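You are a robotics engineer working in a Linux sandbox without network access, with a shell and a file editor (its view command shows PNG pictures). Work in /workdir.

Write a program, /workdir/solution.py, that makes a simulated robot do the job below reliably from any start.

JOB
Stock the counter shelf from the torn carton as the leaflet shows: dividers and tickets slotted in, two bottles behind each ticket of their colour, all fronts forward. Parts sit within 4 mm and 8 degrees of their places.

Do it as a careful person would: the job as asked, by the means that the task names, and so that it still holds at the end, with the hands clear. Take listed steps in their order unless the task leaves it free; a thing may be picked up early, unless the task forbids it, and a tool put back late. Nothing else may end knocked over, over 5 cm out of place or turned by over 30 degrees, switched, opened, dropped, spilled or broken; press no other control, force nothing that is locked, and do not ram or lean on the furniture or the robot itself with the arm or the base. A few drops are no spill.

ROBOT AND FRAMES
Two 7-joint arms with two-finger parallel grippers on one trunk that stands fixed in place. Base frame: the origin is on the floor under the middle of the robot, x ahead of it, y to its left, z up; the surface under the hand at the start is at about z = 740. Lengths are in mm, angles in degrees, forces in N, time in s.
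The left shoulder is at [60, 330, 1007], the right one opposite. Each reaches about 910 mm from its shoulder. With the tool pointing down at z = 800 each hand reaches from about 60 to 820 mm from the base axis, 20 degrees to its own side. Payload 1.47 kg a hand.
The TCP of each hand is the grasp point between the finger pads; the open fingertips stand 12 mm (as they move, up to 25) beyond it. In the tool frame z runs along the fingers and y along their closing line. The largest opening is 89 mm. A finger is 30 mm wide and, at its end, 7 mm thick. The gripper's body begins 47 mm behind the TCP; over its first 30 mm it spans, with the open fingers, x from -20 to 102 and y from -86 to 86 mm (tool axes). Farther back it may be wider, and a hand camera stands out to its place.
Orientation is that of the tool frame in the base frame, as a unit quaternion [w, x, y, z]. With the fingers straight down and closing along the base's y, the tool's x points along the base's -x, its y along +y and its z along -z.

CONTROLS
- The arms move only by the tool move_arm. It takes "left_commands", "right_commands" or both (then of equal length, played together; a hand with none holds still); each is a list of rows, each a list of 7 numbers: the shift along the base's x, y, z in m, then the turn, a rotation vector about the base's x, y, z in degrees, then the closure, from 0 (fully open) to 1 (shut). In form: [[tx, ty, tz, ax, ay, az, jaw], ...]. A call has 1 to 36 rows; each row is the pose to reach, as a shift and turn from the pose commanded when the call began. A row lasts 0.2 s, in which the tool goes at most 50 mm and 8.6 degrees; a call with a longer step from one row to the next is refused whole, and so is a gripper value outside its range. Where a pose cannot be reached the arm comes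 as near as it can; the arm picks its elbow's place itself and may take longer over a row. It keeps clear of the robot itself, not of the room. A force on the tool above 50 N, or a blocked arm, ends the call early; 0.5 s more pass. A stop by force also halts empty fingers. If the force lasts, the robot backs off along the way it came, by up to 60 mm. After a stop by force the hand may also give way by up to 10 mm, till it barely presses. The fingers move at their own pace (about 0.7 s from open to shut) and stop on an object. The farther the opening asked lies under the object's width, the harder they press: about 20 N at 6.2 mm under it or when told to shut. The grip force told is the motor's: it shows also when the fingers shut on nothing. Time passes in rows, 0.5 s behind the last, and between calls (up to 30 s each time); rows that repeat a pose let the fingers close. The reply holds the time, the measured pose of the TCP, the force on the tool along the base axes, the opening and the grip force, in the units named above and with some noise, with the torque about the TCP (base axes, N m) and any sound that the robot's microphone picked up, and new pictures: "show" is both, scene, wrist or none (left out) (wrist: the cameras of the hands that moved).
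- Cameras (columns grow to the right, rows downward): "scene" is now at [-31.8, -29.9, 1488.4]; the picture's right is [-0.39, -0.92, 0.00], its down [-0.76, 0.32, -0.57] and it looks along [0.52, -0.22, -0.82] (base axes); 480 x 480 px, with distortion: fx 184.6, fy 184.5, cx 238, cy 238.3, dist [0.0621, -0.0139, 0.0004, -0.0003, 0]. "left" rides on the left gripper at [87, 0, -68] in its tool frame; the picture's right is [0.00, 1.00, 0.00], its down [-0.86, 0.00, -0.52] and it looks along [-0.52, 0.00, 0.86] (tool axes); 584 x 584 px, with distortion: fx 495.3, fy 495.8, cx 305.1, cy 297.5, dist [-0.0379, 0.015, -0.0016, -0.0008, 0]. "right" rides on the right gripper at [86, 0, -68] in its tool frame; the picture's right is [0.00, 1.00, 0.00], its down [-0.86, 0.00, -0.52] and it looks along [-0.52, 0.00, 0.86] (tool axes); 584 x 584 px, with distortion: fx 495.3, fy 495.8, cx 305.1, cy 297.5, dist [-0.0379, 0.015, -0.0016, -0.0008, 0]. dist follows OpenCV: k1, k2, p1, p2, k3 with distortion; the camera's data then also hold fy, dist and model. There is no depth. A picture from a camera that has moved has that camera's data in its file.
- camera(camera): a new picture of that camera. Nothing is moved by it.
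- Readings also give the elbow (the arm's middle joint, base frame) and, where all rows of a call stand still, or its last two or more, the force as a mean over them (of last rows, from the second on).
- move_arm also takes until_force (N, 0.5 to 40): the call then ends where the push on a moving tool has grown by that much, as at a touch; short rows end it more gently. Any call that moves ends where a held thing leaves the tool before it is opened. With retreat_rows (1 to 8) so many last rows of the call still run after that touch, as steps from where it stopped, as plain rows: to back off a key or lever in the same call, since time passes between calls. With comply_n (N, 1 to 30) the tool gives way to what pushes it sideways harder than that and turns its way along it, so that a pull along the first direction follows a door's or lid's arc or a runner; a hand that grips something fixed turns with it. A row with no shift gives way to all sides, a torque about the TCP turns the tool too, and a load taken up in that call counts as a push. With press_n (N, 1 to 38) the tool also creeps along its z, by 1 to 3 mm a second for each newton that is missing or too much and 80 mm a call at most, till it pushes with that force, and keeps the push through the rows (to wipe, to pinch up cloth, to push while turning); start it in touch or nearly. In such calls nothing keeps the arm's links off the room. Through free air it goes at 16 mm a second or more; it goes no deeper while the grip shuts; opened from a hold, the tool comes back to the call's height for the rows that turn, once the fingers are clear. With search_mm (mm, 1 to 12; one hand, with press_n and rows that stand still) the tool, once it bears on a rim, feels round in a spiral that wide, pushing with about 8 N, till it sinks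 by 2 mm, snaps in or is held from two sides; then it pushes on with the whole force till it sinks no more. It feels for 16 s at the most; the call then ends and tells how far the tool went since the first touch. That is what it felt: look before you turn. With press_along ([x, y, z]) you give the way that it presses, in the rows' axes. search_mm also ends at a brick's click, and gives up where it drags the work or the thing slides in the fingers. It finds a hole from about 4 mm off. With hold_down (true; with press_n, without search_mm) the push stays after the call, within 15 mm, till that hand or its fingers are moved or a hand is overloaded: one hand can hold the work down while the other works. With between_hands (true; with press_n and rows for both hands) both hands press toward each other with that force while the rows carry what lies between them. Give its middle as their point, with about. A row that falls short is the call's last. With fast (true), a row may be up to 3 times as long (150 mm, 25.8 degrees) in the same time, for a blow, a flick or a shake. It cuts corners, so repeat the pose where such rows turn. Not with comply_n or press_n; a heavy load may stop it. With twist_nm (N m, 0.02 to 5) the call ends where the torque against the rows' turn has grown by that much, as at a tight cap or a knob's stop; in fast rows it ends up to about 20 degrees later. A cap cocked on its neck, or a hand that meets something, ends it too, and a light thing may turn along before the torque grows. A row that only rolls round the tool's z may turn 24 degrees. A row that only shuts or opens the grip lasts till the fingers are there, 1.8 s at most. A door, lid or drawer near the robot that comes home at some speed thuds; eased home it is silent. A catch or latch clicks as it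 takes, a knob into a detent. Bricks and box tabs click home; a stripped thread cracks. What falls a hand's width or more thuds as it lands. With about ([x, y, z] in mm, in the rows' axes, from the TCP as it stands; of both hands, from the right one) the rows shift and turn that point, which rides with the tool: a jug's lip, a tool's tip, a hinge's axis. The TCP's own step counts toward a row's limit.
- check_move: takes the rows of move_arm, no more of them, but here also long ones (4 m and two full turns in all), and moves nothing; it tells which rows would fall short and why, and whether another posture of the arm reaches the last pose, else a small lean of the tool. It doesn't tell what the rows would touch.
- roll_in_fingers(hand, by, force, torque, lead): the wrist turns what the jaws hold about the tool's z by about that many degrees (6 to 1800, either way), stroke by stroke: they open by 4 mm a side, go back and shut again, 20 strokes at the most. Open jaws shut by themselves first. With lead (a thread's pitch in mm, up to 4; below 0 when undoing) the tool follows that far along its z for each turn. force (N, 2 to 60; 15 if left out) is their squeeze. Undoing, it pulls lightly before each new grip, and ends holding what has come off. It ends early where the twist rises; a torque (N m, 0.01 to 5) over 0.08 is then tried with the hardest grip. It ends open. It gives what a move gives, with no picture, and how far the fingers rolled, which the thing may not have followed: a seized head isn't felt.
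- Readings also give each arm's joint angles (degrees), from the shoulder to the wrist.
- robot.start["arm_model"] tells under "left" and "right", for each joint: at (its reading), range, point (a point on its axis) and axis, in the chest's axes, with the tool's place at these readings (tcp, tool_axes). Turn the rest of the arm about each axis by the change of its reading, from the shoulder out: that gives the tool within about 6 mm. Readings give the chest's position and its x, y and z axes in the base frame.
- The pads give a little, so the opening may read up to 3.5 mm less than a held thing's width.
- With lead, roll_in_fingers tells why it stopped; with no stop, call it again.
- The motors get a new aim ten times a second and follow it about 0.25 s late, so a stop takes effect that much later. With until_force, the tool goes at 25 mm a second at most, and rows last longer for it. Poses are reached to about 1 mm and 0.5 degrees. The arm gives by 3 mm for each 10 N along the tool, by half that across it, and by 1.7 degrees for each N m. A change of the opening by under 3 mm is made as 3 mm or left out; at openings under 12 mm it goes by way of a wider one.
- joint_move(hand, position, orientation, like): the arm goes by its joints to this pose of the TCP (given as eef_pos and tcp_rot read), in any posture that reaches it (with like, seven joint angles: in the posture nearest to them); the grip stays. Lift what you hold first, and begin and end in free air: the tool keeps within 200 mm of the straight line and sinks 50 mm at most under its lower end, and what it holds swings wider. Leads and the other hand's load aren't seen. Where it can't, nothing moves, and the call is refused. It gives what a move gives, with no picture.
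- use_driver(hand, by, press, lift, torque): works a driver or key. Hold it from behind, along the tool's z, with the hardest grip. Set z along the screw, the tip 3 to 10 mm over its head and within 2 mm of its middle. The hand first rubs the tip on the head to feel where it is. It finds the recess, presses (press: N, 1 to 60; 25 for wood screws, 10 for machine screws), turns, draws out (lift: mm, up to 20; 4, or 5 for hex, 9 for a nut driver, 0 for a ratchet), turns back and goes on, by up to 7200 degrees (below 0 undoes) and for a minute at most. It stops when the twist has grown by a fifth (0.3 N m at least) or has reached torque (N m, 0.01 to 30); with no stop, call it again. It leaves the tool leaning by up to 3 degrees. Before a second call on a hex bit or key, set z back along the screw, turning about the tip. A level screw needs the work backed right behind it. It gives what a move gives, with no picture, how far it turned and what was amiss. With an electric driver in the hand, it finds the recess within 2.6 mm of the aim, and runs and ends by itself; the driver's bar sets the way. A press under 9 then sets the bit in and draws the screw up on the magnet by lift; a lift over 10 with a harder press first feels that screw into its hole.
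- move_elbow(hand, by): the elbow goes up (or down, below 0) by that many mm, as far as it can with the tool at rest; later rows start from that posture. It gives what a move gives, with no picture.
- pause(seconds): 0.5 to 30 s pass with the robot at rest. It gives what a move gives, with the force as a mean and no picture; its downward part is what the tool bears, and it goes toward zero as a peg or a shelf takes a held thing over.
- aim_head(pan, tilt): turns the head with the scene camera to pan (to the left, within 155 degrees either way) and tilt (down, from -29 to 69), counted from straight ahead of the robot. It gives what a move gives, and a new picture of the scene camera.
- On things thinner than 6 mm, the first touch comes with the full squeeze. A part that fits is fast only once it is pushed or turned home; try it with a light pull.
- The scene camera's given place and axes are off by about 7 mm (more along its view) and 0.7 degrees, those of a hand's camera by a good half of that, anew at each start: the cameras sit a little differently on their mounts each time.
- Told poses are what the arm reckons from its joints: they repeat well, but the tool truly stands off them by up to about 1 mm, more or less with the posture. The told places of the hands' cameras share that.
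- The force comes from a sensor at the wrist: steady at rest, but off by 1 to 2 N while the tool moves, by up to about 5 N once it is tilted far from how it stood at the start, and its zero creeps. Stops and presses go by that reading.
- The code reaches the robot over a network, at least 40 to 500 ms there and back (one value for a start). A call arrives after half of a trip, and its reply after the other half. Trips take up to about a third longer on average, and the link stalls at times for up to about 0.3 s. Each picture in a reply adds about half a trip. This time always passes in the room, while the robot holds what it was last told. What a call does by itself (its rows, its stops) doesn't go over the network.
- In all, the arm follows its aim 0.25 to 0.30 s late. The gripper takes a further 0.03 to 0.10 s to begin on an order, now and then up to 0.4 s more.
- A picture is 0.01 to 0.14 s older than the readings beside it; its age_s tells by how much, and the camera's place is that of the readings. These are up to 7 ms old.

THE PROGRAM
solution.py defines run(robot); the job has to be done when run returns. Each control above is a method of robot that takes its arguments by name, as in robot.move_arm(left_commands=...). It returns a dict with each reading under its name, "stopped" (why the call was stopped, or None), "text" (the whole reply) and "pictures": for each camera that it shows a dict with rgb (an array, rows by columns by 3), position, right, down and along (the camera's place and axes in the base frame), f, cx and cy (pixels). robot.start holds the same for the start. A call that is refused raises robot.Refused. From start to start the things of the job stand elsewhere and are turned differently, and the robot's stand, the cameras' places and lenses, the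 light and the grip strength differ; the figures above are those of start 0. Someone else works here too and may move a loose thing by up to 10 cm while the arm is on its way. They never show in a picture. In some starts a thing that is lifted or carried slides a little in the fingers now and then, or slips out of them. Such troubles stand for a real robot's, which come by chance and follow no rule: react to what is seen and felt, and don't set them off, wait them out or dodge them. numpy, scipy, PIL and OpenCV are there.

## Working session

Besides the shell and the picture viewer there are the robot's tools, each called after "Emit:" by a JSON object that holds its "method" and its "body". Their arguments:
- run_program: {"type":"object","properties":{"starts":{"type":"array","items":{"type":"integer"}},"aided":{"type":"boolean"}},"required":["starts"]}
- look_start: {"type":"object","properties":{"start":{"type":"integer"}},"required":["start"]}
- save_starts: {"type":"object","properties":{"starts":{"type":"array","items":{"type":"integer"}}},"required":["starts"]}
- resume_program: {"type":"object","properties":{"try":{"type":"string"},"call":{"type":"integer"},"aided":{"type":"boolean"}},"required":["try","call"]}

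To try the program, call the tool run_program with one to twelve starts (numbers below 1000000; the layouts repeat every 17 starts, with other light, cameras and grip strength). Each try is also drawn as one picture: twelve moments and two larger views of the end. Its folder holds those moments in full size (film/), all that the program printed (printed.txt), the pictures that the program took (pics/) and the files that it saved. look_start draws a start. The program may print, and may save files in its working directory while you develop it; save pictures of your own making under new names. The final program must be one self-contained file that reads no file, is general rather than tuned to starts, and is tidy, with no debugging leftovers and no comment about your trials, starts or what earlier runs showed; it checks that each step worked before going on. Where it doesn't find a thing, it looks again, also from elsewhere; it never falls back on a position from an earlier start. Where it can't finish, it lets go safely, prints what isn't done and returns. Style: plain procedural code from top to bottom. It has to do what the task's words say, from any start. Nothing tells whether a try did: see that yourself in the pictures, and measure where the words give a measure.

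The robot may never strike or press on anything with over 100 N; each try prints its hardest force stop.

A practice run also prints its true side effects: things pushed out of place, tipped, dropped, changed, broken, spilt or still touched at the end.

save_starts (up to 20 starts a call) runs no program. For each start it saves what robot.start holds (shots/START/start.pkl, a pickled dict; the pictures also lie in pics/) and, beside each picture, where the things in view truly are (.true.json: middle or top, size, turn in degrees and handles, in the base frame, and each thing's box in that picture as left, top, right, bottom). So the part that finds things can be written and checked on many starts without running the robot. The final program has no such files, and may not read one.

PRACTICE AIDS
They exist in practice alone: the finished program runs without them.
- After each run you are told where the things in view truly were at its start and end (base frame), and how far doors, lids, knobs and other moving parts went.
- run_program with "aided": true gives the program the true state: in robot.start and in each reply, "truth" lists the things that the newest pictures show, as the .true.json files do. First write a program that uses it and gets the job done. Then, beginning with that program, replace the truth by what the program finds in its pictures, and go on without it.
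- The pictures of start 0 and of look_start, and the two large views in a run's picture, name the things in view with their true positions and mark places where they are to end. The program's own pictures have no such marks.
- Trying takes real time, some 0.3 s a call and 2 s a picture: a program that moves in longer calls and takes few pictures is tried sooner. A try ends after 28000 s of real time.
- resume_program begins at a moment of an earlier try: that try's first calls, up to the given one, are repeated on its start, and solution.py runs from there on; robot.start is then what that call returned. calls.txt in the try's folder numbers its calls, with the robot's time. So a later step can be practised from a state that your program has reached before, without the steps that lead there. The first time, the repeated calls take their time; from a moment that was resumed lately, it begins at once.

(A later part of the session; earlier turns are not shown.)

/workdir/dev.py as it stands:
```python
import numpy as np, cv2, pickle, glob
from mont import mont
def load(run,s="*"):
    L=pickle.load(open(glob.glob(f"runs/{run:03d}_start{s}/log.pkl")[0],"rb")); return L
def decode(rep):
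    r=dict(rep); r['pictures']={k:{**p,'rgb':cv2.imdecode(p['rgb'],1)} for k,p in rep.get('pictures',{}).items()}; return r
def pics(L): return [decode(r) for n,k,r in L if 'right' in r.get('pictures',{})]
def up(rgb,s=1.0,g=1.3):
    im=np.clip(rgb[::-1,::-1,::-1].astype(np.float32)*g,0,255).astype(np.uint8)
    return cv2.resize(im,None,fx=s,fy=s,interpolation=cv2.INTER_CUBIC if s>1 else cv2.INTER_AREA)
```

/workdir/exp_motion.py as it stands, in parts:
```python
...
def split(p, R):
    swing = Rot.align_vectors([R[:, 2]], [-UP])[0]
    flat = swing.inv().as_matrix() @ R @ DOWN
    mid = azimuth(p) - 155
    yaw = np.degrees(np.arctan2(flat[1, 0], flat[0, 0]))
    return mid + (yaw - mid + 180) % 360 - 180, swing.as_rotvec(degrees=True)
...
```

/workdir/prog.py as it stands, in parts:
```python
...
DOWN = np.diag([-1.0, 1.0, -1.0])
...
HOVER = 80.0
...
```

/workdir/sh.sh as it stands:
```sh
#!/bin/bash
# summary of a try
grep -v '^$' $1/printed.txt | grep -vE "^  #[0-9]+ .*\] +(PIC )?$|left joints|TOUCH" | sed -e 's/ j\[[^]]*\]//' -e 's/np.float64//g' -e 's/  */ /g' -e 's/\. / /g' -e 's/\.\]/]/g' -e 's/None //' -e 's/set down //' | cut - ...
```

```bash
cd /workdir; for s in 2 7 13; do echo "== $s"; ./sh.sh runs/027_start$s 170 | cut -c1-260; done
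```

```text
== 2

CAL 14 0.88 [ 0 -0.04 -0.01 0.01 -0.04 0.04 -0 ] [ 614.4 -298.8 739.5] [634.8 1.1 739.5]
divider True 0.0 [ 0 0 43] lean 0 0 24 24 [ 614 -229 769] | H 0.89 | CUT 74 [518 -44 914] | R lost
RECHECK ticket yellow 0.89 4.4 2.3
STOCK [('divider', None, ([488.0, -18.0, 746.0], 91))]
divider False 99.7 [-5 21 29] lean 26 60 78 78 [664 17 814] | H 0.93 | EDGE 1.3 | D touch 0.9 | R True [235.1 90.7]
divider True 32.0 [-8 -0 40] lean 51 40 24 24 [ 614 -229 769] | H 0.88 | D touch 47.0
 #143 t425.1 move_ [603.3, -229.0, 811.3] w3.8 F[-1.0, -0.8, 1.9] ['the right tool went since the first touch: [-1.1, -1.1, -13.8]', 'stopped in row 1 (right hand): it sa | SEARCH touch 2.4 | R True [0.4 0.2]
divider True 0.0 [ 0 0 43] lean 0 0 24 24 [ 614 -299 769] | H 0.91
 #163 t485.1 move_ [627.7, 62.8, 889.3] w17.8 F[-0.4, 0.0, -0.5] ['heard: thud'] | CUT 164 [628 63 890] | R lost
RECHECK divider 0.9 4.4 10.6
STOCK [('divider', None, ([643.0, 80.0, 775.0], 57))]
NOPLAN divider [643 80 775] 212 | DRAG [637 75 802] 15 [-205 0 0] | R None
RECHECK divider 0.37 0.0 0.0
RECHECK ticket yellow 0.85 1.9 4.1
STOCK [('divider', None, ([634.0, 83.0, 768.0], 73)), ('divider', None, None)]
NOPLAN divider [634 83 768] 276 | DRAG [628 78 794] 15 [-183 67 0] | R [468 143 746]
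RECHECK ticket yellow 0.85 1.8 4.0
STOCK [('divider', None, ([635.0, 139.0, 748.0], 102))]
NOPLAN divider [634 139 748] 332 | DRAG [629 133 774] 15 [-32 38 0] | R None
RECHECK ticket yellow 0.89 2.8 4.5
STOCK [('divider', None, ([615.0, 167.0, 742.0], 90))]
divider False 125.2 [26 24 29] lean 22 65 78 78 [664 101 814] | H 0.91 | EDGE 1.7
 #389 t1190.8 move_ [640.2, 78.4, 817.3] w58.1 F[-0.8, -0.5, 0.5] ['the right forearm leant on something, up to 63 N', 'hardest press of base, trunk or arm so far: 56 N', | D touch 30.2
 #390 t1192.9 move_ [644.4, 77.5, 819.7] w58.1 F[1.6, 1.8, -5.0] ['the right forearm leant on something, up to 60 N', 'hardest press of base, trunk or arm so far: 56 N',  | SEARCH touch 32.6
 #391 t1195.1 move_ [645.4, 77.7, 820.5] w78.0 F[-0.5, -0.6, 0.6] ['the right forearm leant on something, up to 32 N', 'hardest press of base, trunk or arm so far: 56 N']
 #392 t1198.4 move_ [644.4, 4.7, 965.1] w78.0 F[-0.4, -0.8, 0.6] ['hardest press of base, trunk or arm so far: 56 N']
 #393 t1206.0 move_ [487.8, 62.4, 946.8] w88.9 F[0.2, -0.4, -0.2] ['hardest press of base, trunk or arm so far: 56 N']
 #395 t1211.1 move_ [481.3, -329.7, 1129.9] w88.9 F[0.2, -0.3, -0.7] ['hardest press of base, trunk or arm so far: 56 N']
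 #396 t1214.5 joint [481.1, -329.9, 1129.9] w88.9 F[0.3, -0.1, -0.7] ['hardest press of base, trunk or arm so far: 56 N']
 #397 t1219.7 move_ [548.8, 199.3, 969.3] w88.9 F[0.3, -0.2, -0.5] ['hardest press of base, trunk or arm so far: 56 N']
 #399 t1227.5 move_ [674.3, -46.5, 945.4] w88.9 F[-0.2, -0.3, -0.3] ['hardest press of base, trunk or arm so far: 56 N'] | R lost
 #401 t1232.5 move_ [664.3, 19.2, 1058.3] w88.9 F[0.0, -0.2, -0.5] ['hardest press of base, trunk or arm so far: 56 N']
 #403 t1237.7 move_ [647.0, 110.6, 1070.4] w88.9 F[0.0, -0.2, -0.3] ['hardest press of base, trunk or arm so far: 56 N']
 #405 t1242.7 move_ [564.1, 152.1, 1058.2] w88.9 F[0.0, -0.3, -0.3] ['hardest press of base, trunk or arm so far: 56 N']
 #407 t1247.5 move_ [532.0, 80.5, 1052.3] w88.9 F[0.0, 0.1, -0.9] ['hardest press of base, trunk or arm so far: 56 N']
 #409 t1251.8 move_ [450.6, -199.4, 1149.8] w88.9 F[0.2, -0.2, -0.7] ['hardest press of base, trunk or arm so far: 56 N']
 #411 t1256.2 move_ [380.7, 120.8, 1150.2] w88.9 F[0.2, -0.2, -0.6] ['hardest press of base, trunk or arm so far: 56 N']
 #413 t1261.3 move_ [480.5, -329.1, 1129.1] w88.9 F[0.2, -0.2, -0.6] ['hardest press of base, trunk or arm so far: 56 N']
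 #414 t1263.1 joint [480.9, -329.4, 1128.7] w88.9 F[0.1, -0.2, -0.6] ['hardest press of base, trunk or arm so far: 56 N']
 #415 t1267.8 move_ [449.5, 150.8, 1150.6] w88.9 F[0.0, -0.1, -0.4] ['hardest press of base, trunk or arm so far: 56 N']
 #417 t1271.7 move_ [409.6, -79.4, 1149.4] w88.9 F[0.5, -0.1, -0.8] ['hardest press of base, trunk or arm so far: 56 N']
 #419 t1275.1 move_ [380.0, -109.6, 1150.4] w88.9 F[0.3, -0.3, -0.7] ['hardest press of base, trunk or arm so far: 56 N']
 #421 t1278.7 move_ [579.6, -109.3, 1150.1] w88.9 F[0.2, -0.5, -0.9] ['hardest press of base, trunk or arm so far: 56 N']
 #423 t1282.3 move_ [450.0, -139.5, 1149.8] w88.9 F[0.6, -0.2, -0.9] ['hardest press of base, trunk or arm so far: 56 N']
 #425 t1287.0 move_ [599.8, -498.2, 1149.6] w88.9 F[0.5, -0.3, -1.1] ['hardest press of base, trunk or arm so far: 56 N']
 #427 t1291.1 move_ [640.0, -588.2, 1150.1] w88.9 F[0.5, -0.3, -0.7] ['hardest press of base, trunk or arm so far: 56 N']
 #429 t1295.1 move_ [560.0, -358.0, 1149.8] w88.9 F[0.2, -0.4, -0.8] ['hardest press of base, trunk or arm so far: 56 N']
 #431 t1299.2 move_ [629.9, -378.1, 1150.3] w88.9 F[0.2, -0.4, -0.6] ['hardest press of base, trunk or arm so far: 56 N']
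 #433 t1303.4 move_ [409.6, -578.5, 1150.2] w88.9 F[0.1, -0.3, -0.6] ['hardest press of base, trunk or arm so far: 56 N']
 #435 t1307.1 move_ [340.1, -598.5, 1150.2] w88.9 F[0.5, -0.1, -0.6] ['hardest press of base, trunk or arm so far: 56 N']
 #437 t1310.6 move_ [480.6, -658.1, 1149.9] w88.9 F[0.4, -0.4, -0.4] ['hardest press of base, trunk or arm so far: 56 N']
 #439 t1313.6 move_ [560.3, -658.8, 1149.7] w88.9 F[0.1, -0.1, -0.6] ['hardest press of base, trunk or arm so far: 56 N']
RECHECK ticket yellow 0.81 2.3 3.8
STOCK [('divider', None, ([640.0, 88.0, 815.0], 99))]
 #441 t1349.5 move_ [639.6, -64.1, 947.9] w88.9 F[0.0, -0.5, -0.2] ['hardest press of base, trunk or arm so far: 56 N']
 #443 t1356.3 move_ [655.3, 96.0, 1016.8] w88.9 F[0.1, -0.4, -0.5] ['hardest press of base, trunk or arm so far: 56 N']
 #445 t1361.8 move_ [554.4, 189.9, 968.9] w88.9 F[0.4, -0.4, -0.5] ['hardest press of base, trunk or arm so far: 56 N']
divider True 37.8 [ 8 0 40] lean 60 40 24 24 [ 614 -299 769]
 #447 t1369.8 move_ [559.1, 80.0, 861.7] w23.4 F[0.3, -0.7, 0.5] ['hardest press of base, trunk or arm so far: 56 N'] | H 0.81
 #449 t1376.0 move_ [627.0, 87.5, 820.7] w23.4 F[0.4, -0.6, 0.2] ['hardest press of base, trunk or arm so far: 56 N']
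 #450 t1377.8 move_ [627.5, 86.6, 820.7] w3.8 F[-0.3, -3.1, 0.7] ['hardest press of base, trunk or arm so far: 56 N']
 #451 t1386.3 move_ [538.8, -231.7, 929.9] w3.8 F[0.3, -0.3, -0.6] ['hardest press of base, trunk or arm so far: 56 N']
 #452 t1388.9 move_ [604.4, -299.9, 912.6] w3.8 F[2.0, -1.6, 0.9] ['hardest press of base, trunk or arm so far: 56 N']
 #453 t1397.0 move_ [606.3, -299.0, 814.6] w3.8 F[1.0, -2.9, 0.1] ['hardest press of base, trunk or arm so far: 56 N'] | D touch 2.1
 #455 t1415.9 move_ [607.3, -299.5, 810.7] w4.9 F[4.6, -4.8, 6.2] ['the right tool went since the first touch: [0.5, -0.3, -0.4]', 'hardest press of base, trunk or arm so | SEARCH 1.6
 #456 t1418.3 move_ [607.1, -299.5, 810.7] w24.1 F[0.4, -0.4, -0.2] ['hardest press of base, trunk or arm so far: 56 N']
 #457 t1421.2 move_ [551.5, -296.0, 959.7] w24.1 F[0.7, -0.4, -0.3] ['hardest press of base, trunk or arm so far: 56 N']
 #458 t1427.9 move_ [614.8, -452.0, 931.4] w88.9 F[0.1, -0.4, -0.3] ['hardest press of base, trunk or arm so far: 56 N']
 #460 t1431.9 move_ [480.3, -329.4, 1130.2] w88.9 F[0.4, -0.4, -0.9] ['hardest press of base, trunk or arm so far: 56 N']
 #461 t1435.7 joint [479.8, -329.4, 1130.3] w88.9 F[0.6, -0.7, -0.7] ['hardest press of base, trunk or arm so far: 56 N']
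 #462 t1443.0 move_ [614.9, -170.5, 955.4] w88.9 F[0.7, -0.6, -1.1] ['hardest press of base, trunk or arm so far: 56 N']
 #464 t1447.5 move_ [481.8, -222.0, 930.1] w88.9 F[0.7, -0.6, -0.6] ['hardest press of base, trunk or arm so far: 56 N'] | R True [0.4 0.4]
 #466 t1452.3 move_ [491.0, 134.4, 897.9] w88.9 F[0.4, -0.4, -0.4] ['hardest press of base, trunk or arm so far: 56 N']
 #468 t1459.7 move_ [623.8, 177.8, 943.2] w88.9 F[0.3, -0.5, -0.4] ['hardest press of base, trunk or arm so far: 56 N']
 #470 t1466.6 move_ [648.0, 43.9, 898.3] w88.9 F[0.2, -0.6, -0.2] ['hardest press of base, trunk or arm so far: 56 N']
divider False 132.1 [ 5 24 29] lean 35 55 65 78 [606 17 814]
 #472 t1500.3 move_ [572.0, 154.6, 944.0] w64.8 F[0.9, -1.0, -1.2] ['hardest press of base, trunk or arm so far: 56 N']
 #473 t1503.3 move_ [562.7, 167.6, 830.5] w64.8 F[0.3, -0.3, -0.5] ['hardest press of base, trunk or arm so far: 56 N'] | H 0.7
 #476 t1511.0 move_ [608.1, 168.1, 765.0] w64.8 F[0.4, -0.5, -0.3] ['hardest press of base, trunk or arm so far: 56 N'] | EDGE -0.0
 #477 t1512.6 move_ [608.0, 168.0, 766.4] w58.1 F[0.6, -0.8, 2.0] ['hardest press of base, trunk or arm so far: 56 N']
 #478 t1514.5 move_ [611.8, 165.2, 821.4] w58.1 F[0.5, -0.3, -1.0] ['hardest press of base, trunk or arm so far: 56 N']
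 #479 t1516.3 move_ [611.8, 165.4, 821.4] w72.1 F[0.5, -0.4, -0.5] ['hardest press of base, trunk or arm so far: 56 N'] | CUT 480 [612 165 822]
 #480 t1518.0 move_ [611.8, 165.4, 821.4] w78.0 F[0.3, -0.3, -0.6] ['hardest press of base, trunk or arm so far: 56 N']
 #481 t1520.3 move_ [567.3, 163.1, 964.4] w78.0 F[0.3, -0.3, -0.4] ['hardest press of base, trunk or arm so far: 56 N'] | R lost
 #482 t1528.7 move_ [638.2, 80.0, 1053.6] w88.9 F[0.5, -0.5, -0.9] ['hardest press of base, trunk or arm so far: 56 N']
 #483 t1530.3 move_ [640.0, 77.8, 1056.3] w88.9 F[0.4, -0.2, -0.8] ['hardest press of base, trunk or arm so far: 56 N']
 #485 t1535.2 move_ [616.1, 165.8, 1070.8] w88.9 F[0.1, -0.2, -0.3] ['hardest press of base, trunk or arm so far: 56 N']
 #487 t1540.5 move_ [531.5, 200.5, 1056.9] w88.9 F[0.1, -0.2, -0.3] ['hardest press of base, trunk or arm so far: 56 N']
 #489 t1545.5 move_ [507.0, 128.5, 1047.6] w88.9 F[0.2, -0.2, -0.5] ['hardest press of base, trunk or arm so far: 56 N']
 #491 t1550.0 move_ [449.7, -199.8, 1149.0] w88.9 F[0.5, -0.2, -0.9] ['hardest press of base, trunk or arm so far: 56 N']
 #493 t1554.3 move_ [379.7, 120.2, 1150.2] w88.9 F[0.5, -0.2, -0.8] ['hardest press of base, trunk or arm so far: 56 N']
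 #495 t1559.3 move_ [479.9, -329.5, 1128.8] w88.9 F[0.6, -0.3, -0.7] ['hardest press of base, trunk or arm so far: 56 N']
 #496 t1560.7 joint [479.9, -329.4, 1129.2] w88.9 F[0.4, -0.2, -0.8] ['hardest press of base, trunk or arm so far: 56 N']
 #497 t1565.5 move_ [450.1, 149.9, 1149.8] w88.9 F[0.6, -0.2, -0.7] ['hardest press of base, trunk or arm so far: 56 N']
 #499 t1569.4 move_ [410.0, -79.7, 1149.3] w88.9 F[0.6, -0.3, -1.1] ['hardest press of base, trunk or arm so far: 56 N']
 #501 t1572.8 move_ [380.7, -109.8, 1149.5] w88.9 F[0.6, -0.4, -1.0] ['hardest press of base, trunk or arm so far: 56 N']
 #503 t1576.5 move_ [580.3, -110.0, 1149.4] w88.9 F[0.4, -0.3, -1.0] ['hardest press of base, trunk or arm so far: 56 N']
 #505 t1580.0 move_ [450.0, -139.9, 1149.2] w88.9 F[0.6, -0.3, -1.2] ['hardest press of base, trunk or arm so far: 56 N']
 #507 t1584.8 move_ [600.6, -498.5, 1149.3] w88.9 F[0.5, -0.3, -1.1] ['hardest press of base, trunk or arm so far: 56 N']
 #509 t1588.8 move_ [640.0, -589.0, 1149.2] w88.9 F[0.5, -0.1, -0.9] ['hardest press of base, trunk or arm so far: 56 N']
 #511 t1592.9 move_ [560.2, -358.9, 1149.4] w88.9 F[0.5, -0.2, -0.9] ['hardest press of base, trunk or arm so far: 56 N']
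 #513 t1597.0 move_ [630.6, -378.8, 1149.3] w88.9 F[0.2, -0.3, -0.8] ['hardest press of base, trunk or arm so far: 56 N']
 #515 t1601.3 move_ [410.6, -579.0, 1149.1] w88.9 F[0.3, -0.2, -0.8] ['hardest press of base, trunk or arm so far: 56 N']
 #517 t1605.0 move_ [340.4, -598.9, 1149.0] w88.9 F[0.5, -0.1, -0.6] ['hardest press of base, trunk or arm so far: 56 N']
 #519 t1608.4 move_ [480.7, -658.9, 1149.5] w88.9 F[0.3, -0.2, -0.6] ['hardest press of base, trunk or arm so far: 56 N']
 #521 t1611.5 move_ [560.5, -658.4, 1149.5] w88.9 F[0.5, -0.4, -0.6] ['hardest press of base, trunk or arm so far: 56 N']
STOCK [('divider', None, ([617.0, 166.0, 742.0], 91))]
 #523 t1648.2 move_ [650.4, 42.1, 898.4] w88.9 F[0.3, -0.1, -0.3] ['hardest press of base, trunk or arm so far: 56 N']
 #525 t1655.0 move_ [625.4, 176.0, 943.7] w88.9 F[0.5, -0.2, -0.5] ['hardest press of base, trunk or arm so far: 56 N']
 #527 t1662.5 move_ [493.1, 133.0, 897.7] w88.9 F[0.8, -0.4, -0.5] ['hardest press of base, trunk or arm so far: 56 N']
NOPLAN divider [616 166 741] 529 | DRAG [611 160 767] 15 [-160 0 0]
 #529 t1669.8 move_ [493.1, 132.8, 897.8] w0.0 F[0.8, -0.5, -0.6] ['hardest press of base, trunk or arm so far: 56 N']
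 #530 t1675.9 move_ [611.4, 159.4, 816.1] w0.0 F[0.6, -0.4, -0.3] ['hardest press of base, trunk or arm so far: 56 N']
 #532 t1685.5 move_ [454.0, 160.8, 770.2] w0.0 F[2.3, -0.1, 5.7] ['hardest press of base, trunk or arm so far: 56 N']
 #533 t1689.0 move_ [451.8, 160.0, 965.3] w0.0 F[0.5, -0.5, -0.3] ['hardest press of base, trunk or arm so far: 56 N']
 #534 t1695.5 move_ [346.9, 102.6, 897.8] w88.9 F[0.5, -0.5, -0.1] ['hardest press of base, trunk or arm so far: 56 N']
 #536 t1701.3 move_ [442.0, 194.5, 941.1] w88.9 F[0.8, -0.4, -0.8] ['hardest press of base, trunk or arm so far: 56 N']
 #538 t1709.5 move_ [522.3, 55.5, 897.2] w88.9 F[0.7, -0.5, -0.8] ['hardest press of base, trunk or arm so far: 56 N'] | R [457 164 741]
divider False 141.3 [38 24 29] lean 25 65 78 65 [664 101 814]
 #540 t1731.3 move_ [452.6, 163.7, 837.2] w77.7 F[0.9, -0.5, -1.0] ['hardest press of base, trunk or arm so far: 56 N'] | H 0.92
 #543 t1739.1 move_ [420.0, 163.4, 765.5] w77.7 F[0.9, -0.6, -1.1] ['hardest press of base, trunk or arm so far: 56 N'] | EDGE -0.6
 #544 t1741.0 move_ [419.1, 163.8, 766.0] w58.1 F[0.8, -1.6, 1.6] ['hardest press of base, trunk or arm so far: 56 N']
 #545 t1748.2 move_ [632.4, 76.9, 819.6] w58.1 F[0.3, -1.0, 0.3] ['hardest press of base, trunk or arm so far: 56 N']
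 #546 t1752.2 move_ [640.1, 70.8, 825.3] w58.1 F[0.4, -1.0, 0.1] ['the right forearm leant on something, up to 57 N', 'hardest press of base, trunk or arm so far: 57 N',  | D touch 49.3
 #547 t1754.8 move_ [645.2, 69.8, 814.7] w58.1 F[0.4, -0.9, 0.4] ['the right forearm leant on something, up to 59 N', 'hardest press of base, trunk or arm so far: 57 N',  | SEARCH touch 38.7
 #548 t1756.5 move_ [645.2, 69.7, 814.9] w64.8 F[0.4, -1.1, 0.7] ['the right forearm leant on something, up to 7 N', 'hardest press of base, trunk or arm so far: 57 N']
 #549 t1759.8 move_ [643.5, -3.2, 963.2] w64.8 F[0.3, -0.7, 0.5] ['the right forearm leant on something, up to 5 N', 'hardest press of base, trunk or arm so far: 57 N']
 #550 t1767.6 move_ [486.4, 62.0, 944.8] w88.9 F[0.9, -0.6, -0.3] ['hardest press of base, trunk or arm so far: 57 N']
 #552 t1772.8 move_ [479.1, -329.8, 1128.0] w88.9 F[1.0, -0.5, -0.8] ['hardest press of base, trunk or arm so far: 57 N']
 #553 t1776.7 joint [479.5, -329.6, 1128.3] w88.9 F[1.1, -0.4, -0.8] ['hardest press of base, trunk or arm so far: 57 N']
 #554 t1781.8 move_ [548.1, 198.4, 968.7] w88.9 F[1.1, -0.7, -0.5] ['hardest press of base, trunk or arm so far: 57 N']
 #556 t1789.8 move_ [674.6, -47.1, 944.9] w88.9 F[0.6, -0.4, -0.3] ['hardest press of base, trunk or arm so far: 57 N'] | R lost
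< truncated lines 136-630 >
....1, 0.1] ['stopped in row 5 (right hand): the held thing left the tool; the commanded pose is now the measured one'] | CUT 72 [589 144 862] | R lost
RECHECK ticket black 0.87 4.9 4.3
STOCK [('divider', None, ([636.0, 159.0, 777.0], 10))]
divider True 1.2 [-1 0 43] lean 12 5 24 24 [615 -82 770] | H 0.89 | D touch -0.3 | R True [0.1 0.4]
divider True 19.5 [-6 0 49] lean 30 30 24 18 [ 615 -152 770] | H 0.92
 #143 t351.2 move_ [524.4, -70.1, 911.0] w0.0 F[-0.1, -0.4, 0.0] ['heard: thud', 'stopped in row 17 (right hand): the held thing left the tool; the commanded pose is now  | CUT 145 [525 -71 912] | R lost
RECHECK ticket black 0.87 2.6 4.3
RECHECK ticket yellow 0.89 4.2 1.5
STOCK [('divider', None, ([484.0, 6.0, 769.0], 0))]
divider True 1.4 [-2 -0 43] lean 10 10 24 24 [ 615 -152 770] | H 0.81 | D touch 0.3 | R True [0.4 0.4]
divider False 50.8 [-27 0 48] lean 35 35 24 24 [636 164 748] | H 0.91 | CUT 218 [608 246 898] | R lost
RECHECK ticket black 0.87 2.1 6.6
STOCK [('divider', None, ([637.0, 281.0, 753.0], 111))]
NOPLAN divider [637 281 752] 266 | DRAG [625 267 774] 45 [-245 0 0] | R [399 289 742]
divider False 215.4 [ 1 21 29] lean 5 5 78 78 [374 -41 742] | H 0.93 | EDGE -0.7 | D touch 0.7 | R True [303.7 98.3]
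divider False 137.2 [-5 24 29] lean 35 55 78 78 [665 164 814] | H 0.9 | EDGE 0.0 | D touch 0.4 | R True [397.9 90.4]
divider True 40.7 [-5 0 50] lean 65 25 24 24 [ 615 -222 770] | H 0.84
 #314 t889.8 move_ [597.5, 161.4, 953.7] w0.0 F[-0.8, -0.2, -0.1] ['heard: thud', 'stopped in row 7 (right hand): the held thing left the tool; the commanded pose is now  | R lost
STOCK [('divider', None, ([670.0, 221.0, 762.0], 90))]
divider False 242.3 [47 24 29] lean 30 30 78 78 [374 -41 742] | H 0.92 | EDGE 0.6 | D touch 1.3 | R True [302.6 98.2]
divider False 137.2 [-5 24 29] lean 35 55 78 78 [665 164 814] | H 0.91 | EDGE -0.5 | D touch 1.5 | R True [397.6 90.4]
divider True 40.7 [-5 0 50] lean 65 25 24 24 [ 615 -222 770] | H 0.89 | D touch 7.9
 #404 t1230.4 move_ [608.7, -221.1, 825.1] w4.4 F[11.0, -3.1, 5.4] ['the right tool went since the first touch: [-0.7, 0.0, -0.7]'] | SEARCH 6.7 | R True [1 0.4]
ticket pink True 0.0 [ 0 -0 46] lean 1 0 24 24 [540 -47 760] | H 0.81
 #424 t1288.3 move_ [539.0, -46.8, 905.3] w17.9 F[-0.6, -0.1, 0.1] ['heard: thud'] | CUT 425 [540 -48 906] | R lost
RECHECK ticket black 0.88 4.6 3.6
STOCK [('ticket', 'pink', ([501.0, -39.0, 742.0], 94))]
ticket pink False 77.9 [ 0 23 36] lean 55 35 72 61 [611 76 748] | H 0.82 | EDGE -1.4
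 #477 t1431.6 move_ [431.8, 67.3, 868.2] w52.0 F[0.3, 0.1, 0.0] ['right hand out of reach, approached as far as the arm can: row 15 (row 15: joint 3, 5 at its end (1 is a | D 0.3
 #484 t1455.1 move_ [488.9, -215.8, 1044.8] w88.8 F[-0.1, 0.1, -0.4] ['right hand out of reach, approached as far as the arm can: row 8 (row 8: joint 3, 5 at its end (1 i
 #485 t1456.9 move_ [488.6, -188.5, 1034.6] w88.8 F[-0.2, -0.3, 0.2] ['right hand out of reach, approached as far as the arm can: row 5 (row 5: joint 3, 5 at its end (1 i
 #487 t1459.1 move_ [484.0, -245.1, 1073.3] w88.8 F[-0.2, 0.0, -0.1] ['right hand out of reach, approached as far as the arm can: row 5 (row 5: joint 3, 5 at its end (1 i
 #488 t1461.1 move_ [474.0, -225.1, 1060.6] w88.8 F[0.1, -0.3, 0.1] ['right hand out of reach, approached as far as the arm can: row 6 (row 6: joint 3, 5 at its end (1 is
 #490 t1463.0 move_ [475.1, -260.7, 1084.0] w88.8 F[-0.1, 0.0, -0.2] ['right hand out of reach, approached as far as the arm can: row 4 (row 4: joint 3, 5 at its end (1 i | R False [54.7 90.4]
ticket pink False 77.9 [ 0 23 36] lean 55 35 72 61 [611 76 748] | H 0.88 | EDGE -1.4
 #496 t1485.3 move_ [454.2, 21.6, 867.5] w39.1 F[0.2, -0.4, -0.3] ['stopped in row 10 (right hand): the held thing left the tool; the commanded pose is now the measured o | R lost
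 #499 t1492.4 move_ [507.6, -19.7, 1034.6] w88.8 F[-0.1, -0.2, -0.2] ['right hand out of reach, approached as far as the arm can: row 12 (row 12: joint 3, 6 at its end (1
 #501 t1495.2 move_ [489.4, -195.0, 1088.7] w88.8 F[-0.3, -0.2, -0.2] ['right hand out of reach, approached as far as the arm can: row 8 (row 8: joint 3, 5 at its end (1 
 #502 t1497.0 move_ [501.1, -111.7, 1078.2] w88.8 F[0.0, 0.2, 0.2] ['right hand out of reach, approached as far as the arm can: row 5 (row 5: joint 3, 5 at its end (1 is 
 #504 t1499.3 move_ [492.5, -185.0, 1095.1] w88.8 F[0.0, 0.0, -0.5] ['right hand out of reach, approached as far as the arm can: row 5 (row 5: joint 3, 5 at its end (1 is
 #505 t1501.3 move_ [476.0, -123.8, 1087.3] w88.8 F[-0.2, -0.6, 0.1] ['right hand out of reach, approached as far as the arm can: row 6 (row 6: joint 3, 5 at its end (1 i
 #507 t1503.0 move_ [476.2, -148.0, 1092.3] w88.8 F[-0.1, -0.8, -0.1] ['right hand out of reach, approached as far as the arm can: row 3 (row 3: joint 3, 5, 7 at its end 
 #508 t1504.5 move_ [475.5, -146.5, 1092.2] w88.8 F[0.2, -0.2, 0.0] ['right hand out of reach, approached as far as the arm can: row 3 (row 3: joint 3, 5, 7 at its end (1
 #510 t1506.2 move_ [475.0, -150.4, 1092.4] w88.8 F[-0.1, -0.2, -0.2] ['right hand out of reach, approached as far as the arm can: row 3 (row 3: joint 3, 5, 7 at its end 
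 #511 t1507.6 move_ [474.3, -149.1, 1092.3] w88.8 F[0.0, -0.3, 0.0] ['right hand out of reach, approached as far as the arm can: row 3 (row 3: joint 3, 5, 7 at its end (1
 #513 t1509.3 move_ [473.6, -153.6, 1093.3] w88.8 F[0.1, 0.0, 0.0] ['right hand out of reach, approached as far as the arm can: row 3 (row 3: joint 3, 5, 7 at its end (1 
 #514 t1510.8 move_ [472.0, -150.8, 1093.5] w88.8 F[-0.3, -0.5, 0.1] ['right hand out of reach, approached as far as the arm can: row 3 (row 3: joint 3, 5, 7 at its end (
 #516 t1512.5 move_ [471.5, -154.2, 1094.5] w88.8 F[-0.1, -0.5, -0.1] ['right hand out of reach, approached as far as the arm can: row 3 (row 3: joint 3, 5, 7 at its end 
 #517 t1513.9 move_ [470.9, -150.6, 1094.6] w88.8 F[-0.2, -0.2, -0.3] ['right hand out of reach, approached as far as the arm can: row 3 (row 3: joint 3, 5, 7 at its end 
 #519 t1515.7 move_ [469.9, -155.3, 1095.4] w88.8 F[0.0, -0.5, 0.0] ['right hand out of reach, approached as far as the arm can: row 3 (row 3: joint 3, 5, 7 at its end (1
 #520 t1517.1 move_ [469.2, -153.7, 1095.4] w88.8 F[-0.1, -0.5, 0.1] ['right hand out of reach, approached as far as the arm can: row 3 (row 3: joint 3, 5, 7 at its end (
 #522 t1518.8 move_ [468.6, -157.0, 1096.3] w88.8 F[-0.1, 0.1, -0.3] ['right hand out of reach, approached as far as the arm can: row 3 (row 3: joint 3, 5, 7 at its end (
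 #523 t1520.2 move_ [467.6, -155.7, 1096.3] w88.8 F[-0.4, -0.3, 0.1] ['right hand out of reach, approached as far as the arm can: row 3 (row 3: joint 3, 5, 7 at its end (
 #525 t1522.0 move_ [467.8, -159.6, 1096.8] w88.8 F[-0.2, -0.5, -0.1] ['right hand out of reach, approached as far as the arm can: row 3 (row 3: joint 3, 5, 7 at its end 
 #526 t1523.4 move_ [468.0, -158.4, 1096.9] w88.8 F[-0.1, -0.2, -0.2] ['right hand out of reach, approached as far as the arm can: row 3 (row 3: joint 3, 5, 7 at its end 
 #528 t1525.1 move_ [467.1, -161.8, 1097.1] w88.8 F[-0.1, -0.6, -0.2] ['right hand out of reach, approached as far as the arm can: row 3 (row 3: joint 3, 5, 7 at its end 
 #529 t1526.5 move_ [466.5, -161.3, 1097.2] w88.8 F[-0.6, -0.1, -0.1] ['right hand out of reach, approached as far as the arm can: row 3 (row 3: joint 3, 5, 7 at its end 
 #531 t1528.3 move_ [466.1, -164.2, 1098.0] w88.8 F[0.0, 0.0, -0.2] ['right hand out of reach, approached as far as the arm can: row 3 (row 3: joint 3, 5, 7 at its end (1
 #532 t1529.7 move_ [465.9, -163.9, 1098.0] w88.8 F[-0.2, -0.2, -0.1] ['right hand out of reach, approached as far as the arm can: row 3 (row 3: joint 3, 5, 7 at its end 
 #534 t1531.4 move_ [466.3, -167.2, 1099.3] w88.8 F[-0.4, -0.4, 0.0] ['right hand out of reach, approached as far as the arm can: row 3 (row 3: joint 3, 5, 7 at its end (
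 #535 t1532.8 move_ [467.1, -169.3, 1098.7] w88.8 F[0.0, -0.1, -0.1] ['right hand out of reach, approached as far as the arm can: row 3 (row 3: joint 3, 5, 7 at its end (
 #537 t1534.6 move_ [467.6, -172.4, 1099.9] w88.8 F[-0.2, -0.4, -0.4] ['right hand out of reach, approached as far as the arm can: row 3 (row 3: joint 3, 5, 7 at its end 
 #538 t1536.2 move_ [484.2, -180.0, 1108.4] w88.8 F[-0.1, -0.2, -0.4] ['right hand out of reach, approached as far as the arm can: row 4 (row 4: joint 3, 5, 6 at its end 
 #540 t1538.2 move_ [481.7, -220.6, 1114.3] w88.8 F[0.2, -0.6, -0.2] ['right hand out of reach, approached as far as the arm can: row 4 (row 4: joint 3, 5, 6, 7 at its en
 #541 t1539.6 move_ [486.2, -220.9, 1114.8] w88.8 F[-0.5, -0.5, -0.3] ['right hand out of reach, approached as far as the arm can: row 3 (row 3: joint 3, 5, 6 at its end 
 #543 t1541.5 move_ [483.5, -246.3, 1119.0] w88.8 F[-0.3, -0.2, 0.2] ['right hand out of reach, approached as far as the arm can: row 4 (row 4: joint 3, 5, 6, 7 at its en
 #544 t1543.1 move_ [477.2, -258.9, 1120.0] w88.8 F[0.0, -0.2, 0.0] ['right hand out of reach, approached as far as the arm can: row 4 (row 4: joint 3, 5, 6 at its end (1
 #546 t1544.9 move_ [477.3, -282.4, 1123.0] w88.8 F[-0.2, -0.3, 0.0] ['right hand out of reach, approached as far as the arm can: row 3 (row 3: joint 3, 5, 6, 7 at its en
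RECHECK ticket blue 0.9 3.0 3.2
RECHECK ticket yellow 0.76 4.9 16.4
RECHECK bottle pink 0.9 2.2 1.2
RECHECK bottle pink 0.88 1.9 2.5
RECHECK bottle black 0.89 2.9 4.2
STOCK [('ticket', 'pink', ([509.0, 12.0, 739.0], 91))]
ticket pink False 123.0 [ 0 21 21] lean 0 0 66 72 [397 1 742] | H 0.88 | EDGE -0.0 | D touch 0.0 | R False [150.2 120.1]
bottle blue False 1.4 [ 1 0 99] lean 5 5 51 51 [ 400 -160 740] | H 0.71 | D touch 0.0 | R True 
bottle blue False 0.8 [ 0 0 100] lean 0 0 51 51 [ 400 -160 740] | H 0.64 | R True 
bottle blue False 0.8 [ 0 0 100] lean 0 0 51 51 [ 400 -160 740] | H 0.68 | R True 
bottle blue False 0.8 [ 0 0 100] lean 0 0 51 51 [ 400 -160 740] | H 0.64 | R True 
bottle blue False 0.8 [ 0 0 100] lean 0 0 51 51 [ 400 -160 740] | H 0.72 | R True 
bottle blue False 0.8 [ 0 0 100] lean 0 0 51 51 [ 400 -160 740] | H 0.57 | R True 
bottle blue False 0.8 [ 0 0 100] lean 0 0 51 51 [ 400 -160 740] | H 0.63 | R True 
bottle blue False 0.8 [ 0 0 100] lean 0 0 51 51 [ 400 -160 740] | H 0.67 | R True 
Not done: pink ticket is not in its place.
Not done: yellow ticket is not in its place.
Not done: blue ticket is not in its place.
Not done: black ticket is not in its place.
CPU 397
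== 13

CAL 14 0.9 [-0 -0.09 0.03 -0.01 0.03 0.06 -0 ] [ 565.7 -200.4 739.6] [585.5 99.6 739.6]
divider True 0.0 [ 0 0 43] lean 1 0 24 24 [ 566 -130 770] | H 0.9 | CUT 74 [584 118 851] | R lost
STOCK [('divider', None, ([585.0, 116.0, 776.0], 0)), ('bottle', 'blue', ([541.0, -586.0, 812.0], 0))]
divider True 0.0 [ 0 0 43] lean 1 0 24 24 [ 566 -130 770] | H 0.92 | D touch -0.6 | R True [0.3 0.2]
divider True 0.4 [-1 0 43] lean 5 5 24 24 [ 566 -200 770] | H 0.92 | CUT 149 [ 562 -200 916] | R lost
RECHECK ticket yellow 0.91 3.2 4.7
STOCK [('divider', None, ([564.0, -171.0, 787.0], 89))]
NOPLAN divider [ 564 -171 790] 195 | DRAG [ 564 -173 816] 0 [-197 -35 0] | R None
STOCK [('divider', None, ([451.0, -186.0, 767.0], 91))]
divider True 3.1 [-3 0 42] lean 15 15 24 24 [ 566 -200 770] | H 0.91 | CUT 257 [583 196 845] | R lost
RECHECK ticket yellow 0.92 1.9 3.3
STOCK [('divider', None, ([586.0, 200.0, 776.0], 0))]
divider True 3.1 [-3 0 42] lean 15 15 24 24 [ 566 -200 770] | H 0.91 | D touch 18.8
 #309 t875.1 move_ [563.0, -206.4, 827.7] w4.0 F[-0.4, 0.7, 5.7] ['the right tool went since the first touch: [0.0, -6.0, -1.4]'] | SEARCH short 16.6 | R True [14.8 12.1]
divider True 0.5 [-1 0 43] lean 7 5 24 24 [ 566 -200 770] | H 0.94 | D touch -3.9 | R True [0.9 0.2]
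divider False 122.4 [-6 21 29] lean 30 45 65 67 [615 116 814] | H 0.93 | MISS -4.9 64.8 | R missed True [168.2 91 ]
divider False 109.4 [-21 21 29] lean 30 45 78 78 [615 116 814] | H 0.93 | EDGE -6.9 | D touch 2.6
 #361 t1091.9 move_ [587.6, 95.2, 840.8] w58.0 F[-2.9, 0.4, 7.7] ['the right tool went since the first touch: [0.9, 5.5, -0.8]'] | SEARCH short 1.5 | R True [398.2 90.6]
divider True 31.8 [-8 0 40] lean 51 40 24 24 [ 566 -270 770] | H 0.88 | D touch -0.9 | R True [0.4 0.4]
ticket pink True 0.0 [ 0 0 46] lean 0 0 24 24 [490 -95 760] | H 0.87 | CUT 400 [561 30 836] | R lost
RECHECK ticket yellow 0.89 4.5 1.6
STOCK [('ticket', 'pink', ([557.0, 32.0, 775.0], 18))]
ticket pink True 2.2 [ 0 0 46] lean 18 0 24 24 [490 -95 760] | H 0.88 | D touch 1.7 | R True [0.7 0.5]
ticket yellow True 0.0 [ 0 0 46] lean 0 0 24 24 [ 490 -165 760] | H 0.87
 #473 t1428.6 move_ [458.4, -51.8, 904.9] w18.0 F[-0.8, -0.3, -0.2] ['heard: thud'] | CUT 474 [458 -52 906] | R lost
STOCK [('ticket', 'yellow', ([459.0, -52.0, 761.0], 0))]
ticket yellow True 9.0 [-12 -0 46] lean 0 0 24 18 [ 490 -165 760] | H 0.87 | D 0.2 | R True [2.1 6.3]
ticket yellow True 14.3 [ 0 0 53] lean 6 0 24 24 [ 490 -165 760] | H 0.87 | R True [0.4 0.4]
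ticket blue True 0.0 [ 0 0 46] lean 0 0 24 24 [ 490 -235 760] | H 0.72 | CUT 560 [509 20 856] | R lost
STOCK [('ticket', 'blue', ([508.0, 153.0, 769.0], 0))]
NOPLAN ticket blue [508 153 769] 606 | DRAG [508 153 815] 0 [-123 22 0] | R None
STOCK [('ticket', 'blue', ([476.0, 155.0, 747.0], 106))]
ticket black True 0.0 [ 0 -0 46] lean 0 0 24 24 [ 490 -305 760] | H 0.64
 #667 t2023.8 move_ [558.3, 8.1, 905.9] w18.0 F[-0.2, -0.2, -0.5] ['heard: thud'] | CUT 668 [558 8 907] | R lost
RECHECK ticket blue 0.94 2.2 4.3
STOCK [('ticket', 'black', ([669.0, 402.0, 751.0], 61))]
STOCK [('ticket', 'black', None)]
ticket blue False 75.6 [ 0 22 35] lean 65 45 72 72 [511 28 748] | H 0.87 | EDGE 2.2 | D touch 2.0
 #770 t2345.1 move_ [487.8, 27.8, 781.6] w52.0 F[-1.1, -2.3, 9.5] ['the right tool went since the first touch: [-0.9, -0.1, -0.6]'] | SEARCH 1.1 | R True [264.1 179.4]
NOPLAN ticket blue [511 28 769] 779 | DRAG [511 28 815] 0 [-132 48 0] | R None
STOCK [('ticket', 'blue', ([511.0, 28.0, 768.0], 1)), ('ticket', 'black', ([663.0, 402.0, 751.0], 61))]
NOPLAN ticket blue [511 28 769] 838 | DRAG [511 28 815] 0 [-132 48 0] | R None
RECHECK ticket black 0.83 3.2 2.1
STOCK [('ticket', 'blue', ([513.0, 28.0, 769.0], 7)), ('ticket', 'black', ([670.0, 403.0, 751.0], 119))]
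STOCK [('ticket', 'black', ([1036.0, -464.0, 746.0], 108))]
STOCK [('ticket', 'black', None)]
NOPLAN ticket blue [513 28 769] 994 | DRAG [513 28 815] 0 [-136 50 0] | R None
STOCK [('ticket', 'blue', ([512.0, 28.0, 768.0], 3)), ('ticket', 'black', None)]
NOPLAN ticket blue [510 29 769] 1050 | DRAG [510 29 815] 0 [-132 48 0] | R None
STOCK [('ticket', 'blue', ([511.0, 28.0, 768.0], 0)), ('ticket', 'black', ([677.0, 402.0, 751.0], 119))]
STOCK [('ticket', 'black', None)]
NOPLAN ticket blue [510 29 769] 1154 | DRAG [510 29 815] 0 [-132 48 0] | R None
Not done: blue ticket is not in its place.
Not done: black ticket is not in its place.
CPU 1054
```

```bash
cd /workdir && cat > sh.sh <<'EOF'
#!/bin/bash
# summary of a try; calls are shown only by the kind of their remark
python3 - "$1" "${2:-200}" <<'PY'
import sys,re
out=[];seen=''
for l in open(sys.argv[1]+'/printed.txt'):
    l=l.rstrip()
    if not l: continue
    m=re.match(r'  #(\d+) ',l)
    if m:
        tags=[t for t,k in (('LEANT','leant'),('REACH','out of reach'),('thud','thud'),('left','left the tool'),('FORCE','force on the tool was'),('BLOCK','blocked')) if k in l]
        if tags and tags!=seen: out[-1]+=f" #{m[1]}:"+'+'.join(tags)
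        seen=tags or (seen if 'REACH' in seen else ''); last=m[1]; continue
    l=re.sub(r'np.float64|set down ','',l); l=re.sub(r'\.0?(?=[ \],])','',l); l=re.sub(' +',' ',l).replace('[ ','[').replace("'",'')
    l=re.sub(r'^HOVER','H',l); l=re.sub(r'^RESULT','R',l); l=re.sub(r'^DOWN( None)?','D',l)
    if l.startswith('RECHECK'):
        if float(l.split()[-3])>=0.7 and 'ticket' in l: continue
    if re.match(r'(DRAG|H |D |FACING|SEARCH|R |EDGE|MISS|CUT)',l) and out: out[-1]+=' | '+l; continue
    out.append(re.sub('^PLAN',f'#{last}',l) if out else l); seen=''
for l in out: print(l[:int(sys.argv[2])])
PY
EOF
./sh.sh runs/027_start2 230 | tail -n +15
```

```text
STOCK [(divider, None, ([615, 167, 742], 90))]
#381 divider None False 125.2 [26 24 29] lean 22 65 78 78 [664 101 814] | H 0.91 | EDGE 1.7 #389:LEANT+BLOCK | D touch 30.2 | SEARCH touch 32.6 #391:LEANT | R lost
STOCK [(divider, None, ([640, 88, 815], 99))]
#445 divider None True 37.8 [8 0 40] lean 60 40 24 24 [614 -299 769] | H 0.81 | D touch 2.1 | SEARCH None 1.6 | R True [0.4 0.4]
#470 divider None False 132.1 [5 24 29] lean 35 55 65 78 [606 17 814] | H 0.7 | EDGE -0.0 | CUT 480 [612 165 822] | R lost
STOCK [(divider, None, ([617, 166, 742], 91))]
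NOPLAN divider None [616 166 741] 529 | DRAG [611 160 767] 15 [-160 0 0] | R [457 164 741]
#538 divider None False 141.3 [38 24 29] lean 25 65 78 65 [664 101 814] | H 0.92 | EDGE -0.6 #546:LEANT+BLOCK | D touch 49.3 | SEARCH touch 38.7 #548:LEANT | R lost
STOCK [(divider, None, ([644, 65, 810], 93))]
#602 divider None True 37.2 [8 0 40] lean 60 40 24 24 [614 -369 769] | H 0.88 | D touch 47.6 | SEARCH short 3.0 | R True [0.9 0.7]
#626 ticket pink True 0 [0 -0 46] lean 0 0 24 24 [538 -194 759] | H 0.87 #633:thud | CUT 634 [612 -72 899] | R lost
STOCK [(ticket, pink, ([625, -118, 754], 89))]
#680 ticket pink False 120.4 [-5 26 21] lean 3 25 62 62 [412 -135 741] | H 0.13 | R missed False [116.5 90.9]
#688 ticket pink False 120.5 [-5 26 21] lean 4 25 62 62 [412 -135 741] | H 0.19 | EDGE 3.5 | MISS 6.7 7.7 | R missed False [118.3 91.9]
#707 ticket yellow True 0 [0 0 46] lean 0 0 24 24 [538 -264 759] | H 0.81 #714:thud | CUT 715 [592 -54 905] | R lost
STOCK [(ticket, yellow, ([593, -53, 769], 0))]
#759 ticket yellow True 3 [0 0 46] lean 0 0 18 24 [538 -264 759] | H 0.87 | D -0.7 | R True [0.7 1.2]
#779 ticket blue True 0.1 [0 -0 46] lean 5 0 24 24 [538 -334 759] | H 0.87 | CUT 787 [561 -74 872] | R lost
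STOCK [(ticket, blue, ([581, -77, 757], 71))]
NOPLAN ticket blue [581 -77 756] 835 | DRAG [580 -77 784] 0 [-0 -50 0] | R None
STOCK [(ticket, blue, ([578, -90, 758], 109))]
#891 ticket black True 0 [0 -0 46] lean 0 0 24 24 [538 -404 759] | H 0.61 | CUT 899 [660 -74 873] | R lost
STOCK [(ticket, black, None)]
#937 ticket pink False 114.8 [-5 26 21] lean 2 25 62 62 [382 -135 741] | H 0.36 | R missed False [118 92.7]
#946 ticket pink False 114.7 [-5 26 21] lean 1 25 62 62 [382 -135 741] | H 0.23 | EDGE 3.9 | D touch 6.8 | SEARCH short 5.8 | R False [175.3 151.2]
#962 ticket pink False 69.5 [0 25 35] lean 40 50 72 61 [610 -71 747] | R missed False [175 151.2]
#969 ticket pink False 69.5 [0 25 35] lean 40 50 72 61 [610 -71 747] | H 0.88 | EDGE -1.4 #976:left | R lost
STOCK [(ticket, pink, ([368, -132, 741], 91)), (ticket, black, ([659, -74, 775], 15))]
#1023 ticket pink False 69.5 [0 25 35] lean 40 50 72 61 [610 -71 747] | H 0.88 | EDGE -0.8 | D touch 2.9 | SEARCH short 1.5 | R True [142.5 180 ]
#1039 ticket pink True 1.2 [0 0 46] lean 5 0 24 24 [538 -194 759] | H 0.81 | D touch 5.2 | SEARCH short -2.6 | R True [1.8 5.7]
#1056 ticket pink True 14.2 [0 0 53] lean 6 0 24 24 [538 -194 759] | H 0.86 | R True [0.9 1 ]
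NOPLAN ticket blue [578 -91 758] 1077 | DRAG [577 -91 785] 0 [6 -34 0] | R None
STOCK [(ticket, blue, ([580, -93, 758], 71))]
#1133 ticket black True 1.5 [0 0 46] lean 15 0 24 24 [538 -404 759] | H 0.62 | D 0.9 | R True [0.6 0.6]
NOPLAN ticket blue [580 -93 757] 1155 | DRAG [578 -93 785] 0 [5 -30 0] | R None
STOCK [(ticket, blue, ([580, -95, 758], 109))]
NOPLAN ticket blue [580 -95 757] 1213 | DRAG [579 -95 785] 0 [-0 -30 0] | R None
STOCK [(ticket, blue, ([580, -103, 757], 111))]
NOPLAN ticket blue [580 -103 756] 1271 | DRAG [579 -103 784] 0 [-4 -25 0] | R [580 -118 761]
#1280 ticket blue False 105 [-10 -20 21] lean 33 30 62 62 [560 -50 773] | H 0.24 | R missed True [220.5 94.1]
#1288 ticket blue False 104.2 [-10 -20 21] lean 32 30 62 62 [560 -50 773] | H 0.26 | EDGE 6.6 | D touch 16.3 | SEARCH touch 3.7 | R True [265.1 90 ]
#1304 ticket blue False 53 [-32 0 41] lean 55 35 13 24 [560 -71 747] | H 0.84 | D 1.0 | R True [265 1.1]
#1318 ticket blue True 0 [0 -0 46] lean 1 0 24 24 [538 -334 759] | H 0.81 | D -0.0 | R True [0.6 0.7]
CPU 1284
```

```bash
cd /workdir && python3 - <<'EOF'
from off import *
L=load(27,2)
for i in (387,388,389,390,545,546,547):
    n,k,r=L[i]
    if 'right_eef_pos' not in r: continue
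    w,x,y,z=r['right_tcp_rot']; R=Rotation.from_quat([x,y,z,w]).as_matrix()
    print(i,r['right_eef_pos'],'z',R[:,2].round(2),'x',R[:,0].round(2),'j',np.round(r['right_joint angles']),'elbow',r['right_elbow'],'wrist',(np.array(r['right_eef_pos'])-247*R[:,2]).round())
print(L[389][2]['text'][-900:])
m=L[0][2]['arm_model']['right']
for k in m: print(k,np.round(m[k],2).tolist())
EOF
```

```text
387 [440.5, 141.9, 766.4] z [-0.37 -0.05 -0.93] x [ 0.93  0.06 -0.37] j [42. 55.  8. 66.  8. 76. 40.] elbow [258.1, -144.8, 1130.0] wrist [532. 154. 996.]
388 [631.7, 79.1, 830.5] z [ 0.    0.91 -0.42] x [-0.    0.42  0.91] j [-26.  85.  73.  92. -18.  25. -77.] elbow [345.2, -413.9, 1016.1] wrist [ 631. -145.  935.]
389 [640.2, 78.4, 817.3] z [ 0.01  0.91 -0.42] x [-0.02  0.42  0.91] j [-25.  88.  73.  89. -18.  26. -80.] elbow [347.1, -409.7, 1004.1] wrist [ 639. -146.  921.]
390 [644.4, 77.5, 819.7] z [ 0.02  0.91 -0.41] x [-0.03  0.41  0.91] j [-25.  88.  73.  89. -18.  26. -81.] elbow [347.0, -409.2, 1002.1] wrist [ 640. -148.  921.]
545 [632.4, 76.9, 819.6] z [-0.    0.91 -0.42] x [0.   0.42 0.91] j [-26.  85.  71.  92. -14.  25. -81.] elbow [346.0, -412.0, 1016.9] wrist [ 633. -147.  924.]
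546 [640.1, 70.8, 825.3] z [ 0.01  0.91 -0.41] x [-0.01  0.41  0.91] j [-26.  85.  72.  91. -14.  25. -82.] elbow [345.0, -415.0, 1016.1] wrist [ 638. -154.  927.]
547 [645.2, 69.8, 814.7] z [ 0.02  0.92 -0.4 ] x [-0.03  0.4   0.92] j [-26.  87.  72.  89. -14.  26. -84.] elbow [346.1, -413.0, 1004.9] wrist [ 641. -157.  914.]
eft_gripper_width: 88.9
left_grasp_force: 0.1
left_joint angles: [59.2, -62.1, -43.4, 111.1, -42.3, 115.5, -165.9]
left_elbow: [-32.0, 556.0, 1178.0]
right_eef_pos: [640.2, 78.4, 817.3]
right_tcp_rot: [-0.376, 0.591, 0.6, 0.387]
right_wrist_force: [-0.8, -0.5, 0.5]
right_ft_torque: [-0.06, -0.08, -0.12]
right_gripper_width: 58.1
right_grasp_force: 26.4
right_joint angles: [-25.2, 87.5, 72.7, 89.2, -18.3, 25.8, -79.6]
right_elbow: [347.1, -409.7, 1004.1]
right joints allow a turn about the tool's z of: [300.0, -120.0]
the right forearm leant on something, up to 63 N
chest position: [-0.0, 0.1, 1007.1]
chest axes: [[1.0, 0.0001, 0.0], [-0.0001, 1.0, 0.0], [0.0, 0.0, 1.0]]
head pan, tilt: [-21.1, 46.5]
hardest press of base, trunk or arm so far: 56 N
stops so far: 1
stopped in row 15 (right hand): the arm was blocked (forearm on something outside); the commanded pose is now the measured one
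at [79.33, -33.11, -45.24, 119.07, -22.92, 85.95, -139.08]
range [[-175.0, 175.0], [-116.0, 118.0], [-175.0, 175.0], [-3.0, 181.0], [-175.0, 175.0], [-95.0, 178.0], [-175.0, 175.0]]
point [[60.0, -330.0, 0.0], [60.0, -330.0, 0.0], [30.4, -487.3, 245.4], [72.7, -463.8, 265.6], [354.7, -259.8, 312.6], [354.7, -259.8, 312.6], [412.2, -210.2, 215.6]]
axis [[0.0, 0.0, 1.0], [-0.98, 0.19, 0.0], [-0.1, -0.54, 0.84], [-0.58, 0.71, 0.39], [0.75, 0.65, -0.07], [-0.65, 0.76, -0.0], [0.0, -0.0, -1.0]]Traceback (most recent call last):
  File "<stdin>", line 10, in <module>
    return _wrapfunc(a, 'round', decimals=decimals, out=out)
    return _wrapit(obj, method, *args, **kwds)
    result = getattr(arr, method)(*args, **kwds)
numpy._core._exceptions._UFuncOutputCastingError: Cannot cast ufunc 'multiply' output from dtype('float64') to dtype('bool') with casting rule 'same_kind'
```

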